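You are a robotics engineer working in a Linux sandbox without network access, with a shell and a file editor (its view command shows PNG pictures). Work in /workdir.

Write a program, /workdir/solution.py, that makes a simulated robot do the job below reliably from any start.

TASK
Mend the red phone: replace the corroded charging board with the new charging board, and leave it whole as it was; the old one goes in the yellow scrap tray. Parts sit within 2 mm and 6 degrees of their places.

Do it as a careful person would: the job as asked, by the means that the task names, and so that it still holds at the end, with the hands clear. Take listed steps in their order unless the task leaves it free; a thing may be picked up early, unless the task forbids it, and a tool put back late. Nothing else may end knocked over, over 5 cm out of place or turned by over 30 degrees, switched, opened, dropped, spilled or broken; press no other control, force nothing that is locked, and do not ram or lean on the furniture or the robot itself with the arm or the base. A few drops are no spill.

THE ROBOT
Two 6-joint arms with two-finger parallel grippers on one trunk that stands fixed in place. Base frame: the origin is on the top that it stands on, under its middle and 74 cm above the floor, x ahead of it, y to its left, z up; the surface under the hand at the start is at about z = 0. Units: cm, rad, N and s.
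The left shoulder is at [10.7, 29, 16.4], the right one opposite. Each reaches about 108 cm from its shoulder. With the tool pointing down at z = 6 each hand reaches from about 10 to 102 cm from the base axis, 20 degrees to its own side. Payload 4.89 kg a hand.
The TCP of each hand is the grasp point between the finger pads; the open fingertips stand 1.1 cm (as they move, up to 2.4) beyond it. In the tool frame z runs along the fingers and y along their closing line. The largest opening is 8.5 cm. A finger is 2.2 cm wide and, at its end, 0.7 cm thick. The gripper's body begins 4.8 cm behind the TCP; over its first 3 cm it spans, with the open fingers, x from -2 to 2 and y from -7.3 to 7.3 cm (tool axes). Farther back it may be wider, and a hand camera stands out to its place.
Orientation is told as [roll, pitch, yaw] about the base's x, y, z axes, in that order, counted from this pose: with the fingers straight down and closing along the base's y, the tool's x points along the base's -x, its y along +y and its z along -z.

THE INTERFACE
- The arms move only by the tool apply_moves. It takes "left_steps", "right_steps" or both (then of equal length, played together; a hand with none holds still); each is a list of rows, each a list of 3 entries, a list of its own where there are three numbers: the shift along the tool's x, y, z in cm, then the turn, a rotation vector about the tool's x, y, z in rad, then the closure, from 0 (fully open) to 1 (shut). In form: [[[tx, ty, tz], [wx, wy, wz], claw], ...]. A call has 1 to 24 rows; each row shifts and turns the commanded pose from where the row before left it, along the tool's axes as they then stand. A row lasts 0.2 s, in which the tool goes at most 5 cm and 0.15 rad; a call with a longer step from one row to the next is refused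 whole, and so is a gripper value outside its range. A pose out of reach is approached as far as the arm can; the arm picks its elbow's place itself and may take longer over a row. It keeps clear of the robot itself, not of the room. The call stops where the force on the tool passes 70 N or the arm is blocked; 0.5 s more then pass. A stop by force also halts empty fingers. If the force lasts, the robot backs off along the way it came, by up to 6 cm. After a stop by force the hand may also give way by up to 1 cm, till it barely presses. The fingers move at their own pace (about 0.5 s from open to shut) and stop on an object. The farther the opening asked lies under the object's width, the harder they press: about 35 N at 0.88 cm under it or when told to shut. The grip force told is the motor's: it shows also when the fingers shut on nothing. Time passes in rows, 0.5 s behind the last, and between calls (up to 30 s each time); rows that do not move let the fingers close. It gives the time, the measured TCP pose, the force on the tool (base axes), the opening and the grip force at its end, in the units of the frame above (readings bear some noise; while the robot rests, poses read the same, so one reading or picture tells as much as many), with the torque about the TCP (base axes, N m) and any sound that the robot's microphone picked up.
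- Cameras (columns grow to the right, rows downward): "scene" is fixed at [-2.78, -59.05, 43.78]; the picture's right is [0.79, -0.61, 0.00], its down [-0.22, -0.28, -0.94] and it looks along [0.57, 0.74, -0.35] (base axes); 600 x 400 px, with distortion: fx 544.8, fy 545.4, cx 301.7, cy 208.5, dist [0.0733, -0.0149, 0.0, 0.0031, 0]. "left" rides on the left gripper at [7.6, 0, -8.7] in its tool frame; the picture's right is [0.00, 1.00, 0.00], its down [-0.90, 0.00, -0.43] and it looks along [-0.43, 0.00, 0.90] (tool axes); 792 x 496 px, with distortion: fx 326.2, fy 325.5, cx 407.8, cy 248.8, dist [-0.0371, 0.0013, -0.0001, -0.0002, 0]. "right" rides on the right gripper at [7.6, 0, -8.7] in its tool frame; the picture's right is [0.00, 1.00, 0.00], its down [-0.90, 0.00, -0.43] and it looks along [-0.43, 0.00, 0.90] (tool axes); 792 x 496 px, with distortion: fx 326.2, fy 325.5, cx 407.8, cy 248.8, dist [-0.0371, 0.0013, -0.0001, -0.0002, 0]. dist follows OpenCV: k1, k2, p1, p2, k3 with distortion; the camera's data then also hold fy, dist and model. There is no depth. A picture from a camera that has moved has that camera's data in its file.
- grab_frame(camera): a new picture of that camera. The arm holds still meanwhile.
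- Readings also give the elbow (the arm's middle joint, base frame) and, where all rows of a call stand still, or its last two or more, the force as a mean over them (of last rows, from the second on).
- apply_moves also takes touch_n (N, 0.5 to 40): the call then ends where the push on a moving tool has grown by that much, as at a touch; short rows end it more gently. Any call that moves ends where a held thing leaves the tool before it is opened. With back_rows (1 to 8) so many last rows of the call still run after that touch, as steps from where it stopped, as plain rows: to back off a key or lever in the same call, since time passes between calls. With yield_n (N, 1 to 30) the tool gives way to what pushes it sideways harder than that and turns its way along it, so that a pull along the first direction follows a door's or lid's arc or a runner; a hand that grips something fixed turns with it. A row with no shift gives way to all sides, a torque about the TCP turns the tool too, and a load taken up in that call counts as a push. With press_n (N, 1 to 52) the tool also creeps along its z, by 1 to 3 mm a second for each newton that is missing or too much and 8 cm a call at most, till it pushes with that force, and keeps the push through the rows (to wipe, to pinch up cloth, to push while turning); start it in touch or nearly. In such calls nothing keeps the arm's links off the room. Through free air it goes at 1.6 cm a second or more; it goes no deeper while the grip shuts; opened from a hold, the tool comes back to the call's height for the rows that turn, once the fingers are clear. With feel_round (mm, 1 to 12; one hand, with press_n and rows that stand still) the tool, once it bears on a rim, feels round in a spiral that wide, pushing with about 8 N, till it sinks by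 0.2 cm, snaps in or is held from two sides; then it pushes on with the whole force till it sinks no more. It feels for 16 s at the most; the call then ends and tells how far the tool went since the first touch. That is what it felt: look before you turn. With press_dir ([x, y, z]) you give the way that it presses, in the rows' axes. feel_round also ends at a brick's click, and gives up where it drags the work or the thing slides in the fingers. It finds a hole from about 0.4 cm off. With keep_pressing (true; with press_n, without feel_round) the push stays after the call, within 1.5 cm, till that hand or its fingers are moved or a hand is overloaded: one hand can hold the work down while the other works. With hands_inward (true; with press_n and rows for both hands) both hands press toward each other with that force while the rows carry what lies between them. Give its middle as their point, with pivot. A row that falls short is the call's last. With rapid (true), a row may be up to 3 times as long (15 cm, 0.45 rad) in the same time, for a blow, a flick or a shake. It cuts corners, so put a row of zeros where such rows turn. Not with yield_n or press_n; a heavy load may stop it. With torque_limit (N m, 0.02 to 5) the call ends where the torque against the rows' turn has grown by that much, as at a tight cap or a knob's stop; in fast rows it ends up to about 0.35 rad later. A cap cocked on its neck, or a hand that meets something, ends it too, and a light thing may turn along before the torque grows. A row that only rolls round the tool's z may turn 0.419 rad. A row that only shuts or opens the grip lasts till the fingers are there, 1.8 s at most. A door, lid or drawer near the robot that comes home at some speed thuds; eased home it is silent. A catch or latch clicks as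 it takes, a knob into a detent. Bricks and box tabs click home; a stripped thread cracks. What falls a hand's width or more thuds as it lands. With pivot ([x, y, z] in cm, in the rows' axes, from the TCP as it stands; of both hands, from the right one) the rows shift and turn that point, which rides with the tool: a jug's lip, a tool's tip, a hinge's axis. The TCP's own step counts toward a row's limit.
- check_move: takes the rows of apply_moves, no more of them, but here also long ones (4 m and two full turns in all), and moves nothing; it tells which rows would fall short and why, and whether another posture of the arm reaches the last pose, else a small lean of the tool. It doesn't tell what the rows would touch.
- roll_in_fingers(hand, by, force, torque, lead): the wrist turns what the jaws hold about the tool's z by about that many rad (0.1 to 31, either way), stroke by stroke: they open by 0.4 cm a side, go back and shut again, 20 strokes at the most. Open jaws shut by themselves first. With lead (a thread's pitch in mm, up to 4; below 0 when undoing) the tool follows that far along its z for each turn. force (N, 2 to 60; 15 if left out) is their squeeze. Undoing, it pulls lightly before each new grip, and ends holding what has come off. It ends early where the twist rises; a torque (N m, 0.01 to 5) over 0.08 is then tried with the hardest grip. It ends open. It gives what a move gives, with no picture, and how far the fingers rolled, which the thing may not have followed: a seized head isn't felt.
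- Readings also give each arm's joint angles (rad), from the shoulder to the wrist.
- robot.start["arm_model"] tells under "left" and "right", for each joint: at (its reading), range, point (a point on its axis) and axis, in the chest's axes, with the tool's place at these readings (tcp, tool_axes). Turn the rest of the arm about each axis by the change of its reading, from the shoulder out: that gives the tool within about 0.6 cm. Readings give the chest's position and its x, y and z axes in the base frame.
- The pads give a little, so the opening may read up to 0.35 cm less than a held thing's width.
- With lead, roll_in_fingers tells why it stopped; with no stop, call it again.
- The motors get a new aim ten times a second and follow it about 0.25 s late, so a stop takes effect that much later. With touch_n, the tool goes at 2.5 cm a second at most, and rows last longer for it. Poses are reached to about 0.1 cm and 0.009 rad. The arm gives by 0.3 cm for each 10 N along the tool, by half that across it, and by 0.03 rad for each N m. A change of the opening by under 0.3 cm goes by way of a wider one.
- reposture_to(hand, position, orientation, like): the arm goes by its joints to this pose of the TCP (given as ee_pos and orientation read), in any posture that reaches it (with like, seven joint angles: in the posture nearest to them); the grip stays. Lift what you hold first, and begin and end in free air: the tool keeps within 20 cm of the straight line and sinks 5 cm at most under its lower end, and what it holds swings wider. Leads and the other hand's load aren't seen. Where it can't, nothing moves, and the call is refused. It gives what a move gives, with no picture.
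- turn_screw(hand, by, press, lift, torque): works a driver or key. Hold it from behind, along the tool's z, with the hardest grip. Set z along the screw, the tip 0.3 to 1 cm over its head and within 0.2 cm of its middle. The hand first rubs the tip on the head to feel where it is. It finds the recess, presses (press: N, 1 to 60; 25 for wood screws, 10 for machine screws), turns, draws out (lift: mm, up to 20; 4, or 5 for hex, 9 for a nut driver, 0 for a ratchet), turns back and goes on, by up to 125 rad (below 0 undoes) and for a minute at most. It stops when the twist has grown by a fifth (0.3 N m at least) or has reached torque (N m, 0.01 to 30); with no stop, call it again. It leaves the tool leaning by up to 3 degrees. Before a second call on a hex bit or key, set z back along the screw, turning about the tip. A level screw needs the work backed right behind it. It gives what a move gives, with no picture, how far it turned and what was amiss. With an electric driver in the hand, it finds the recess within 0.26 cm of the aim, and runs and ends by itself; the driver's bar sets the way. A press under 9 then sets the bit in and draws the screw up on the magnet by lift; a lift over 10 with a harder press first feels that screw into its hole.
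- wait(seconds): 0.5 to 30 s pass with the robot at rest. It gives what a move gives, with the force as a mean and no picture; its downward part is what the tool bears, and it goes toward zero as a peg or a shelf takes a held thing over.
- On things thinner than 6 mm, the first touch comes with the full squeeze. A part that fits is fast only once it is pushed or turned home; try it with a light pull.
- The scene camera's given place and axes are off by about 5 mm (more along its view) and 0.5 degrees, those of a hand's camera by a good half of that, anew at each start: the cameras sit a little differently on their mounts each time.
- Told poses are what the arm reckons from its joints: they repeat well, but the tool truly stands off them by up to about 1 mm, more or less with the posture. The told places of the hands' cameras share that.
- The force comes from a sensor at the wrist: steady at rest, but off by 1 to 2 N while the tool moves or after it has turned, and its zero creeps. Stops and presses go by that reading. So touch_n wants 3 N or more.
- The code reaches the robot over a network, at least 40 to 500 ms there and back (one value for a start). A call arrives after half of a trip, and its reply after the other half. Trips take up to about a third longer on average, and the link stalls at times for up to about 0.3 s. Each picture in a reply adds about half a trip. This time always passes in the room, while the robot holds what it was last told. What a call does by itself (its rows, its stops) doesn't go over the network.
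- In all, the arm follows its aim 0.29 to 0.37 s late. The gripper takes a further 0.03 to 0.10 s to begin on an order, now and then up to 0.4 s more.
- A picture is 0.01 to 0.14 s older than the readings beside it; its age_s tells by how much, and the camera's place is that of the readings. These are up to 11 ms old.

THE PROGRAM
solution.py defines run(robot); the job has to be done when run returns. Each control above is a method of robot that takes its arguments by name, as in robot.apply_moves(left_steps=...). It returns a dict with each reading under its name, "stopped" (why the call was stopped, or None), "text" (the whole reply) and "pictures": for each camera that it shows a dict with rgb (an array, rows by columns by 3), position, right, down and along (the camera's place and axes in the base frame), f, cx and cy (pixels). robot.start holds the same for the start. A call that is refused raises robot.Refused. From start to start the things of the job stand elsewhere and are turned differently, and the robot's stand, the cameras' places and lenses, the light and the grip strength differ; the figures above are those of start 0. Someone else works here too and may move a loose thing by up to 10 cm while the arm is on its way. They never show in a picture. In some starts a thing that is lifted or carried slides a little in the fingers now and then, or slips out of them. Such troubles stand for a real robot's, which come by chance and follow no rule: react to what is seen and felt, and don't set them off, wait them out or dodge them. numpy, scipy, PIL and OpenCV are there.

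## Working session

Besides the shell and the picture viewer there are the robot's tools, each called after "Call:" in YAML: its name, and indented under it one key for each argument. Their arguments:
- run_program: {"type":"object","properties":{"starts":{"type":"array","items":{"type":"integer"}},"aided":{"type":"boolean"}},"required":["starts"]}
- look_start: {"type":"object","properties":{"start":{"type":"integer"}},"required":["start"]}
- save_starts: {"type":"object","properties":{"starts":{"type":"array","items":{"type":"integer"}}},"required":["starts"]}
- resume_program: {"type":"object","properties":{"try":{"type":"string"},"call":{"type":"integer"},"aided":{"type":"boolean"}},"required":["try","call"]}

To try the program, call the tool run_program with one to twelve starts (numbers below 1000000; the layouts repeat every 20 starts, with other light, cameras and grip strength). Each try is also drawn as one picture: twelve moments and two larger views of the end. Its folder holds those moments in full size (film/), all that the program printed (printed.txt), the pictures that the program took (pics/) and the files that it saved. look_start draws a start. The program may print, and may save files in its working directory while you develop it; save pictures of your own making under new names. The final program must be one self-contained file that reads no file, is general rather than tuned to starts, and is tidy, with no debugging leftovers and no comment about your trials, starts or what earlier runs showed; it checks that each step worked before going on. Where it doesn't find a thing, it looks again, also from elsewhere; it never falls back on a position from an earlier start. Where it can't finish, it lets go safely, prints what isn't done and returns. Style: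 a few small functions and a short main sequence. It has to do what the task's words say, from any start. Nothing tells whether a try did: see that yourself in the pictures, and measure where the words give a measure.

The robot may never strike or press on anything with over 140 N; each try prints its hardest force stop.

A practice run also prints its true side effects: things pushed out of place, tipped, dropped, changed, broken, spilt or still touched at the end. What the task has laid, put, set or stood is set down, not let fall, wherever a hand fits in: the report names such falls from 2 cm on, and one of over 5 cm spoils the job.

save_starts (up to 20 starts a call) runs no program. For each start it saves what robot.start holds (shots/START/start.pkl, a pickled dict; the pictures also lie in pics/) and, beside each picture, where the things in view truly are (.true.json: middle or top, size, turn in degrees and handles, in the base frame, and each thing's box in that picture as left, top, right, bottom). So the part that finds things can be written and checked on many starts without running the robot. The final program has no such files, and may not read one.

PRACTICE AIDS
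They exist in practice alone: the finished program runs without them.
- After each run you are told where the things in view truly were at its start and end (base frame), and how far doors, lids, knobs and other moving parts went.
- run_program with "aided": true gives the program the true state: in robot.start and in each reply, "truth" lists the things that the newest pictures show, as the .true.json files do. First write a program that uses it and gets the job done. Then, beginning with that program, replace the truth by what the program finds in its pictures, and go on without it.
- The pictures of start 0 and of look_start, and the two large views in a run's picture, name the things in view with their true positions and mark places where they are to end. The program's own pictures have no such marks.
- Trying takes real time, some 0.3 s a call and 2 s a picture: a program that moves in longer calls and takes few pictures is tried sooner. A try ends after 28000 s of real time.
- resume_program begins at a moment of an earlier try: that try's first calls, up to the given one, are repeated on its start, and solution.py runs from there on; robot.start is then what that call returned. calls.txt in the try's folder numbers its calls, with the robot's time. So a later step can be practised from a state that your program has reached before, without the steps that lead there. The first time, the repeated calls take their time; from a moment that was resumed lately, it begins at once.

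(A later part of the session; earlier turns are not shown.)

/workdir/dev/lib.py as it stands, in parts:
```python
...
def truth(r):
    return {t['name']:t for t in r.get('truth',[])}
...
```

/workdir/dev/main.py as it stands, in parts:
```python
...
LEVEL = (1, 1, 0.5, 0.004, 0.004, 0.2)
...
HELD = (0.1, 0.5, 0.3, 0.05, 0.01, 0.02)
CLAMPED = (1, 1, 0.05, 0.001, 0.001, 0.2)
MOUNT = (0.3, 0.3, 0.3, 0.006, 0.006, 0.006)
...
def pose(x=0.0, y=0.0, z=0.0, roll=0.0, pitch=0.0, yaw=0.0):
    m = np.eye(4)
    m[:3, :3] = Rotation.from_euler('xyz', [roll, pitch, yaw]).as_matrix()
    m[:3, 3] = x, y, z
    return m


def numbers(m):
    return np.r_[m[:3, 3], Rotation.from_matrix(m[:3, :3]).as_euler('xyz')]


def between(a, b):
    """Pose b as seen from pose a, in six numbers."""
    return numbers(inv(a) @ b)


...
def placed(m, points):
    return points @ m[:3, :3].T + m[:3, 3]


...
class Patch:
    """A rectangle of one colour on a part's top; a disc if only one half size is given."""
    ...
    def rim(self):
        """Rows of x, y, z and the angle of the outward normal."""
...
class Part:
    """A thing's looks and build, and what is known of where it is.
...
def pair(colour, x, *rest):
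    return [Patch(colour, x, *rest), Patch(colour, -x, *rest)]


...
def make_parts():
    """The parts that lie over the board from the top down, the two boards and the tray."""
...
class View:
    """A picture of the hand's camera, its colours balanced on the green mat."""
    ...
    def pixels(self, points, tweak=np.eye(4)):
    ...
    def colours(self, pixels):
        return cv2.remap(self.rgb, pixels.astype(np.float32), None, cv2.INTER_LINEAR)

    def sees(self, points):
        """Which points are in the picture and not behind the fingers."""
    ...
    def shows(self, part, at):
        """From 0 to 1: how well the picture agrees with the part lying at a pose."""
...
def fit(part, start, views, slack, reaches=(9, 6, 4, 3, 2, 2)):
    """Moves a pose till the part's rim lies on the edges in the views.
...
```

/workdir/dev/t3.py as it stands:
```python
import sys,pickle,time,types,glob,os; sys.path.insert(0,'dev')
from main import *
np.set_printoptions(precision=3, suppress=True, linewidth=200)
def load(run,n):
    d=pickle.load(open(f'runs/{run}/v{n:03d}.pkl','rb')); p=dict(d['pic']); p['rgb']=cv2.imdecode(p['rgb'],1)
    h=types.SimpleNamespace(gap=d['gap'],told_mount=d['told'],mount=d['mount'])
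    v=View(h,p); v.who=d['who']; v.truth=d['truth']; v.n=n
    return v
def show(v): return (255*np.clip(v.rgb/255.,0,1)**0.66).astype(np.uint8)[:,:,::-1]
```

```bash
cd /workdir && cat > dev/t4.py <<'E'
from t3 import *
told,out=pickle.load(open('runs/014_start2/d.pkl','rb'))
stack,old,new,tray=make_parts(); shell=stack[0]
for name in ('cam0','cam1','read0','read1'):
    h=types.SimpleNamespace(gap=8.5,told_mount=told,mount=told.copy())
    vs=[]
    for p0,a,p1,b in out:
        v=View(h,a if name[-1]=='0' else b)
        if name[:4]=='read': v.at=p0 if name[-1]=='0' else p1
        vs.append(v)
    ph=pose(38.8,18.5,4.16)
    for reaches in ((12,8),(6,4),(3,2),(2,)):
        ph,tw=fit(shell,ph,vs,CLAMPED+MOUNT,reaches); h.mount=h.mount@tw
    r=np.array([between(ph,fit(shell,ph,[v],LEVEL,(3,2,2))[0]) for v in vs])
    print(name,'phone',numbers(ph),'mount',numbers(h.mount),'\n  std low',r[:8].std(0),'high',r[8:14].std(0),'\n  mean low',r[:8].mean(0),'high',r[8:14].mean(0),'\n  turned',r[14:,:3].ravel())
E
python3 dev/t4.py
```

```text
cam0 phone [38.857 18.5    4.159  0.    -0.001 -0.007] mount [-0.005 -7.891  8.896  2.69  -0.006  3.134] 
  std low [0.005 0.014 0.013 0.    0.    0.   ] high [0.013 0.015 0.017 0.    0.    0.001] 
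  mean low [ 0.    -0.002 -0.003 -0.    -0.     0.   ] high [-0.    -0.011  0.064  0.    -0.     0.001] 
  turned [-0.025 -0.003  0.066 -0.007  0.003 -0.008  0.007 -0.001 -0.013  0.006  0.005  0.004]
cam1 phone [38.863 18.499  4.172  0.    -0.001 -0.006] mount [ 0.005 -7.889  8.908  2.69  -0.005  3.135] 
  std low [0.006 0.013 0.012 0.    0.    0.   ] high [0.016 0.013 0.018 0.    0.    0.001] 
  mean low [-0.    -0.    -0.005 -0.    -0.     0.   ] high [ 0.    -0.01   0.063  0.     0.     0.001] 
  turned [-0.025 -0.001  0.069 -0.006  0.005 -0.01   0.006 -0.    -0.015  0.003  0.004  0.007]
read0 phone [38.775 18.493  4.056  0.002 -0.001 -0.009] mount [-0.045 -7.885  8.793  2.694 -0.004  3.131] 
  std low [0.018 0.008 0.016 0.001 0.    0.001] high [0.034 0.017 0.019 0.    0.    0.001] 
  mean low [-0.001 -0.004 -0.004 -0.001 -0.     0.   ] high [-0.012 -0.007  0.054  0.    -0.     0.   ] 
  turned [ 0.001  0.001  0.029  0.001  0.007 -0.015  0.008  0.01   0.019  0.002  0.027 -0.001]
read1 phone [38.793 18.493  4.058  0.002 -0.001 -0.005] mount [ 0.003 -7.91   8.788  2.692 -0.004  3.135] 
  std low [0.011 0.014 0.008 0.    0.    0.001] high [0.011 0.014 0.016 0.    0.    0.001] 
  mean low [-0.003 -0.003 -0.    -0.    -0.     0.   ] high [-0.001 -0.012  0.059  0.     0.    -0.   ] 
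  turned [-0.015 -0.004  0.046 -0.001  0.011 -0.025  0.01   0.004 -0.003  0.008  0.011 -0.014]
```

```bash
cd /workdir && cp dev/main.py dev/main_v1.py && cat > dev/t5.py <<'E'
from t3 import *
stack,old,new,tray=make_parts(); parts={p.name:p for p in stack+[old,new,tray]}
holder=Part('holder',[Patch('silver',0,0,5.8,11),Patch('dark',0,0,4.4,10.5,sharp=False),*pair('silver',5.2,0,0.3,10,0,False)],0.82)
del holder.spots['dark']
for run,P in (('011_start1',(33.8,8.55)),('011_start2',(38.86,18.5))):
    H=pose(*P,1.6)
    for f in sorted(glob.glob(f'runs/{run}/v*.pkl')):
        v=load(run,int(f[-7:-4]))
        if 'free_spot' in v.who or 'measure_hold' in v.who and v.n<70:
            at=fit(holder,H,[v],(1,1,0.001,0.001,0.001,0.2))[0]; at2=fit(holder,H,[v],LEVEL)[0]
            t=v.truth.get('clamped phone',{}).get('centre')
            print(v.n,v.who[-22:],numbers(v.at)[:3],between(H,at)[[0,1,5]],round(float(v.shows(holder,at)),2),between(H,at2)[:3],round(float(v.shows(holder,at2)),2),t)
E
python3 dev/t5.py
```

```text
8 _out/free_spot/look_at [33.68  16.515 31.786] [-0.047 -0.009  0.001] 0.95 [-0.048 -0.02   0.04 ] 0.95 [33.8, 8.5, 2.3]
11 _out/free_spot/look_at [33.921 16.784 31.795] [-0.088  0.024 -0.   ] 0.97 [-0.087  0.004  0.071] 0.97 [33.8, 8.5, 2.3]
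14 _out/free_spot/look_at [33.713 11.644 31.692] [-0.067 -0.004 -0.   ] 0.95 [-0.066 -0.004  0.136] 0.98 [33.8, 8.5, 2.3]
17 _out/free_spot/look_at [33.841 22.483 31.766] [-0.238  0.005 -0.006] 0.97 [-0.237 -0.005  0.076] 0.98 [33.6, 8.5, 2.3]
20 _out/free_spot/look_at [33.785 16.714 31.856] [-0.234  0.054 -0.008] 0.96 [-0.233  0.037  0.066] 0.97 [33.6, 8.5, 2.3]
35 put_in/measure_hold [33.698 14.819  6.53 ] [-0.076  0.296 -0.008] 0.61 [-0.162  0.111  0.205] 0.9 [33.6, 8.5, 2.3]
39 put_in/measure_hold [33.727 13.86   7.313] [-0.15  -0.258  0.011] 0.0 [-0.174 -0.397  0.187] 0.0 [33.6, 8.5, 2.3]
43 put_in/measure_hold [33.75  14.74   6.552] [-0.089  0.347 -0.007] 0.61 [-0.179  0.162  0.204] 0.9 [33.6, 8.5, 2.3]
47 put_in/measure_hold [33.906  4.152  6.754] [-0.096  0.03  -0.008] 0.52 [-0.169  0.014  0.138] 0.6 [33.6, 8.5, 2.3]
48 into_seat/measure_hold [33.9    4.156  6.862] [-0.258  0.015 -0.005] 0.5 [-0.161  0.005  0.194] 0.66 [33.6, 8.5, 2.3]
49 into_seat/measure_hold [33.878  4.229  6.836] [-0.289  0.024 -0.004] 0.52 [-0.18   0.002  0.115] 0.54 [33.6, 8.5, 2.3]
50 into_seat/measure_hold [33.828  4.164  6.807] [-0.097  0.036 -0.01 ] 0.45 [-0.181  0.024  0.191] 0.87 [33.6, 8.5, 2.3]
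51 into_seat/measure_hold [33.906  4.172  6.856] [-0.091  0.022 -0.01 ] 0.42 [-0.179  0.011  0.2  ] 0.82 [33.6, 8.5, 2.3]
52 into_seat/measure_hold [33.817  4.218  6.835] [-0.115  0.062 -0.004] 0.65 [-0.208  0.047  0.161] 0.82 [33.6, 8.5, 2.3]
53 into_seat/measure_hold [33.885  4.319  6.81 ] [-0.025  0.07  -0.017] 0.5 [-0.017  0.076 -0.02 ] 0.52 [33.6, 8.5, 2.3]
54 into_seat/measure_hold [33.872  4.07   6.783] [-0.246  0.027 -0.008] 0.37 [-0.073  0.043  0.184] 0.77 [33.6, 8.5, 2.3]
55 put_in/measure_hold [33.857  4.181  6.851] [-0.103  0.027 -0.008] 0.45 [-0.191  0.018  0.187] 0.84 [33.6, 8.5, 2.3]
56 into_seat/measure_hold [33.876  4.178  6.858] [-0.097  0.028 -0.007] 0.42 [-0.174  0.019  0.187] 0.85 [33.6, 8.5, 2.3]
57 into_seat/measure_hold [33.863  4.288  6.768] [-0.082  0.038 -0.013] 0.49 [-0.15   0.031  0.183] 0.84 [33.6, 8.5, 2.3]
58 into_seat/measure_hold [33.839  4.093  6.783] [-0.028  0.047 -0.015] 0.68 [-0.141  0.018  0.197] 0.83 [33.6, 8.5, 2.3]
59 into_seat/measure_hold [33.934  4.15   6.867] [-0.298  0.04  -0.004] 0.43 [-0.206  0.027  0.195] 0.87 [33.6, 8.5, 2.3]
66 put_in/measure_hold [33.804  4.073  6.759] [-0.072 -0.    -0.008] 0.5 [-0.157 -0.017  0.183] 0.58 [33.6, 8.5, 2.3]
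67 into_seat/measure_hold [33.843  4.135  6.781] [-0.083  0.003 -0.008] 0.48 [-0.159 -0.011  0.152] 0.57 [33.6, 8.5, 2.3]
68 into_seat/measure_hold [33.896  4.264  6.86 ] [-0.062  0.037 -0.01 ] 0.5 [-0.11   0.028  0.081] 0.49 [33.6, 8.5, 2.3]
69 into_seat/measure_hold [33.869  4.126  6.763] [-0.081  0.027 -0.009] 0.47 [-0.154  0.013  0.135] 0.52 [33.6, 8.5, 2.3]
8 _out/free_spot/look_at [38.949 26.398 31.942] [0.041 0.042 0.003] 0.97 [0.041 0.022 0.071] 0.97 [38.8, 18.5, 2.3]
11 _out/free_spot/look_at [38.946 26.669 31.9  ] [0.047 0.038 0.003] 0.97 [0.047 0.021 0.063] 0.97 [38.8, 18.5, 2.3]
14 _out/free_spot/look_at [38.998 21.652 31.88 ] [0.058 0.015 0.003] 0.95 [0.058 0.019 0.132] 0.98 [38.8, 18.5, 2.3]
17 _out/free_spot/look_at [38.875 32.499 31.921] [ 0.16  -0.02   0.007] 0.97 [ 0.161 -0.027  0.046] 0.97 [38.9, 18.5, 2.3]
20 _out/free_spot/look_at [39.024 26.662 31.918] [0.184 0.026 0.005] 0.96 [0.184 0.011 0.055] 0.96 [38.9, 18.5, 2.3]
34 put_in/measure_hold [38.91  24.648  6.579] [0.14  0.26  0.019] 0.49 [0.125 0.102 0.165] 0.91 [38.9, 18.5, 2.3]
38 put_in/measure_hold [39.078 23.655  7.17 ] [ 0.131 -0.258  0.021] 0.0 [ 0.12  -0.38   0.152] 0.0 [38.9, 18.5, 2.3]
42 put_in/measure_hold [39.079 24.736  6.479] [0.157 0.312 0.02 ] 0.5 [0.151 0.143 0.182] 0.89 [38.9, 18.5, 2.3]
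46 put_in/measure_hold [38.948 14.025  6.727] [ 0.2   -0.056  0.005] 0.44 [ 0.118 -0.072  0.249] 0.74 [38.9, 18.5, 2.3]
53 put_in/measure_hold [38.877 14.03   6.714] [ 0.18  -0.067  0.003] 0.48 [ 0.099 -0.083  0.279] 0.81 [38.9, 18.5, 2.3]
57 put_in/measure_hold [38.895 18.963  6.581] [0.033 0.265 0.001] 0.71 [0.107 0.032 0.178] 0.95 [38.9, 18.4, 2.3]
61 put_in/measure_hold [38.932 18.834  8.806] [ 0.151  0.008 -0.008] 0.03 [ 0.125 -0.197  0.179] 0.06 [38.9, 18.4, 2.3]
68 put_in/measure_hold [38.873 18.884  8.751] [ 0.118 -0.059 -0.002] 0.03 [ 0.12  -0.249  0.164] 0.06 [38.9, 18.4, 2.3]
```

```bash
cd /workdir && cat > dev/t6.py <<'E'
from t3 import *
import copy
stack,old,new,tray=make_parts(); parts={p.name:p for p in stack+[old,new,tray]}
def masked(part):
    p=copy.copy(part); k=~((abs(abs(p.rim[:,0])-p.width/2)<0.1)&(abs(p.rim[:,1]-p.grip_y)<1.4)&(abs(np.cos(p.facing))>0.99))
    p.rim,p.facing,p.rim_colours=p.rim[k],p.facing[k],p.rim_colours[k]; return p
for run in ('011_start1','011_start2'):
    prev=None
    for f in sorted(glob.glob(f'runs/{run}/f*.pkl')):
        d=pickle.load(open(f,'rb'))
        if d['at'] is None: continue
        v=load(run,d['views'][-1]); part=parts[d['part']]
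        if d['who'].endswith('pick/seen_at'): prev=inv(v.at)@d['at']; pv=v
        elif d['who']=='put_in/measure_hold':
            a=fit(part,v.at@prev,[v],HELD)[0]; b=fit(masked(part),v.at@prev,[v],HELD)[0]; c=fit(part,v.at@prev,[v],(0.1,0.5,0.01,0.002,0.002,0.02))[0]
            print(run[-1],v.n,part.name[:8],'all',between(prev,inv(v.at)@a)[:4],'masked',between(prev,inv(v.at)@b)[:4],'tight',between(prev,inv(v.at)@c)[:2],[round(float(v.shows(part,x)),2) for x in (a,b,c)])
# corrosion margins
for run in ('011_start1','011_start2'):
    for f in sorted(glob.glob(f'runs/{run}/v*.pkl')):
        v=load(run,int(f[-7:-4]))
        for nm,part in (('new charging board',new),('corroded charging board',old)):
            t=v.truth.get(nm)
            if t and v.n in range(20,37):
                at=pose(*t['centre'][:2],t['foot_top_z'][1],yaw=np.radians(t['yaw']+90)); at=fit(part,at,[v],LEVEL)[0]
                if v.sees(placed(at,part.rim)).mean()<0.6: continue
                pts=np.array([(s*x,y,0) for s in (1,-1) for x in np.linspace(0.65,1.45,6) for y in np.linspace(0.6,1.2,5)])
                rgb=v.colours(v.pixels(placed(at,pts)[None]))[0]
                print(run[-1],v.n,nm[:3],round(v.at[2,3]),np.percentile(rgb[:,0]/rgb[:,1],[10,50,85]),np.median(rgb,0).round(),round(float(v.shows(part,at)),2))
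E
python3 dev/t6.py
```

```text
1 35 new boar all [ 0.001  0.011 -0.009  0.016] masked [-0.     0.004  0.001  0.015] tight [0.001 0.011] [0.7, 0.69, 0.67]
1 39 flex str all [ 0.021 -0.031  0.062 -0.002] masked [ 0.017 -0.031  0.062 -0.002] tight [ 0.019 -0.032] [0.89, 0.88, 0.86]
1 43 speaker all [ 0.019 -0.002 -0.028  0.001] masked [ 0.02  -0.004 -0.024  0.001] tight [ 0.019 -0.021] [0.58, 0.58, 0.58]
1 47 connecto all [ 0.006  0.067 -0.142  0.026] masked [ 0.002  0.046 -0.112  0.024] tight [ 0.003 -0.031] [0.81, 0.81, 0.76]
1 55 connecto all [ 0.009  0.066 -0.142  0.028] masked [ 0.006  0.056 -0.128  0.027] tight [ 0.001 -0.031] [0.81, 0.81, 0.74]
1 66 connecto all [-0.003  0.056 -0.132  0.011] masked [-0.007  0.014 -0.072  0.005] tight [-0.007 -0.036] [0.69, 0.68, 0.65]
1 74 connecto all [-0.003  0.054 -0.13   0.012] masked [-0.006  0.007 -0.063  0.005] tight [-0.006 -0.036] [0.69, 0.67, 0.65]
1 82 connecto all [-0.002  0.05  -0.127  0.013] masked [-0.006  0.004 -0.061  0.006] tight [-0.006 -0.038] [0.8, 0.78, 0.75]
1 93 connecto all [ 0.034  0.066 -0.113  0.018] masked [ 0.026  0.032 -0.064  0.012] tight [ 0.031 -0.012] [0.69, 0.68, 0.66]
1 101 coil all [-0.06   0.026 -0.032  0.002] masked [-0.06   0.028 -0.036  0.003] tight [-0.059  0.006] [0.73, 0.73, 0.73]
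1 109 coil all [-0.062  0.011 -0.009  0.   ] masked [-0.063  0.013 -0.012  0.001] tight [-0.063  0.005] [0.68, 0.68, 0.68]
1 115 back she all [-0.003  0.006 -0.014  0.002] masked [-0.003  0.006 -0.014  0.002] tight [-0.001  0.007] [0.69, 0.69, 0.69]
2 34 new boar all [ 0.083  0.019 -0.019  0.012] masked [ 0.083  0.009 -0.006  0.012] tight [0.082 0.01 ] [0.72, 0.71, 0.71]
2 38 flex str all [ 0.033 -0.034  0.059 -0.004] masked [ 0.032 -0.035  0.061 -0.002] tight [ 0.033 -0.039] [0.88, 0.88, 0.86]
2 42 speaker all [ 0.093  0.086 -0.071 -0.005] masked [ 0.095  0.079 -0.061 -0.006] tight [0.092 0.037] [0.67, 0.67, 0.65]
2 46 connecto all [ 0.02   0.046 -0.22   0.021] masked [ 0.01   0.003 -0.159  0.015] tight [-0.014 -0.11 ] [0.74, 0.72, 0.74]
2 53 connecto all [ 0.026  0.063 -0.196  0.029] masked [ 0.016  0.024 -0.142  0.023] tight [-0.006 -0.079] [0.71, 0.69, 0.64]
2 57 coil all [ 0.084 -0.005  0.002 -0.003] masked [ 0.083 -0.003 -0.    -0.002] tight [ 0.084 -0.002] [0.76, 0.76, 0.76]
2 61 back she all [ 0.069 -0.001 -0.02   0.002] masked [ 0.069 -0.001 -0.02   0.002] tight [ 0.075 -0.001] [0.73, 0.73, 0.71]
2 68 back she all [-0.045 -0.005 -0.026  0.004] masked [-0.045 -0.005 -0.026  0.004] tight [-0.038 -0.003] [0.73, 0.73, 0.71]
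2 75 back she all [-0.031 -0.008 -0.048  0.003] masked [-0.031 -0.008 -0.048  0.003] tight [-0.034 -0.007] [0.73, 0.73, 0.69]
2 82 back she all [ 0.076 -0.007 -0.044  0.003] masked [ 0.076 -0.007 -0.044  0.003] tight [ 0.076 -0.006] [0.72, 0.72, 0.69]
1 20 cor 32 [0.731 0.944 1.125] [ 95. 101.  70.] 0.5
1 23 new 16 [0.726 0.762 0.848] [105. 139. 111.] 0.46
1 23 cor 16 [0.767 0.952 1.088] [ 98. 111.  74.] 0.51
1 24 new 12 [0.441 0.481 0.502] [ 48. 100.  66.] 0.82
1 25 new 12 [0.584 0.673 0.713] [ 81. 123.  90.] 0.61
1 25 cor 12 [0.851 1.016 1.08 ] [41. 39. 32.] 0.4
1 26 cor 7 [0.6   0.944 1.351] [67. 74. 46.] 0.81
1 27 cor 5 [0.639 0.955 1.366] [68. 70. 44.] 0.77
1 28 new 16 [0.707 0.743 0.799] [101. 137. 108.] 0.46
1 28 cor 16 [0.608 0.951 1.194] [ 98. 105.  68.] 0.6
1 29 new 30 [0.68  0.713 0.755] [ 93. 130. 101.] 0.49
1 29 cor 30 [0.76  0.974 1.112] [ 95. 103.  69.] 0.59
1 30 new 30 [0.378 0.418 0.454] [42. 99. 63.] 0.62
1 30 cor 30 [0.817 0.969 1.077] [101. 108.  76.] 0.51
1 31 new 10 [0.389 0.415 0.429] [36. 88. 55.] 0.79
1 31 cor 10 [0.627 0.952 1.271] [83. 90. 54.] 0.64
1 32 new 10 [0.513 0.56  0.582] [ 61. 109.  76.] 0.8
1 32 cor 10 [0.591 0.963 1.326] [ 93. 100.  63.] 0.61
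1 33 new 7 [0.438 0.46  0.478] [37. 81. 52.] 0.76
1 33 cor 7 [0.596 0.947 1.289] [90. 99. 60.] 0.68
1 34 new 4 [0.493 0.517 0.547] [42. 82. 55.] 0.68
1 35 new 7 [0.552 0.586 0.624] [41. 69. 47.] 0.67
1 36 new 7 [0.409 0.472 0.488] [41. 86. 55.] 0.81
2 20 cor 32 [0.737 0.961 1.113] [ 94. 103.  71.] 0.51
2 23 new 16 [0.736 0.774 0.833] [108. 139. 114.] 0.5
2 23 cor 16 [0.782 0.969 1.088] [ 92. 102.  70.] 0.54
2 25 new 12 [0.445 0.476 0.497] [ 51. 106.  69.] 0.81
2 26 cor 7 [0.592 0.96  1.356] [74. 81. 52.] 0.83
2 27 cor 5 [0.631 0.967 1.375] [74. 75. 48.] 0.78
2 28 cor 16 [0.732 0.977 1.191] [ 98. 105.  68.] 0.59
2 29 new 30 [0.652 0.689 0.724] [ 87. 128. 100.] 0.56
2 29 cor 30 [0.78  0.966 1.095] [ 99. 108.  75.] 0.54
2 30 new 10 [0.465 0.512 0.537] [50. 97. 64.] 0.82
2 30 cor 10 [0.812 0.983 1.196] [ 96. 101.  67.] 0.58
2 31 new 10 [0.512 0.585 0.645] [ 65. 112.  80.] 0.75
2 31 cor 10 [0.813 1.014 1.212] [84. 84. 54.] 0.56
2 32 new 7 [0.475 0.485 0.495] [39. 80. 53.] 0.78
2 32 cor 7 [nan nan nan] [ 94. 100.  61.] 0.67
2 33 new 4 [0.508 0.529 0.553] [40. 77. 51.] 0.69
2 34 new 7 [0.518 0.572 0.604] [44. 79. 53.] 0.71
2 35 new 7 [0.426 0.485 0.503] [46. 93. 61.] 0.82/workdir/dev/t6.py:28: RuntimeWarning: invalid value encountered in divide
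  print(run[-1],v.n,nm[:3],round(v.at[2,3]),np.percentile(rgb[:,0]/rgb[:,1],[10,50,85]),np.median(rgb,0).round(),round(float(v.shows(part,at)),2))
```

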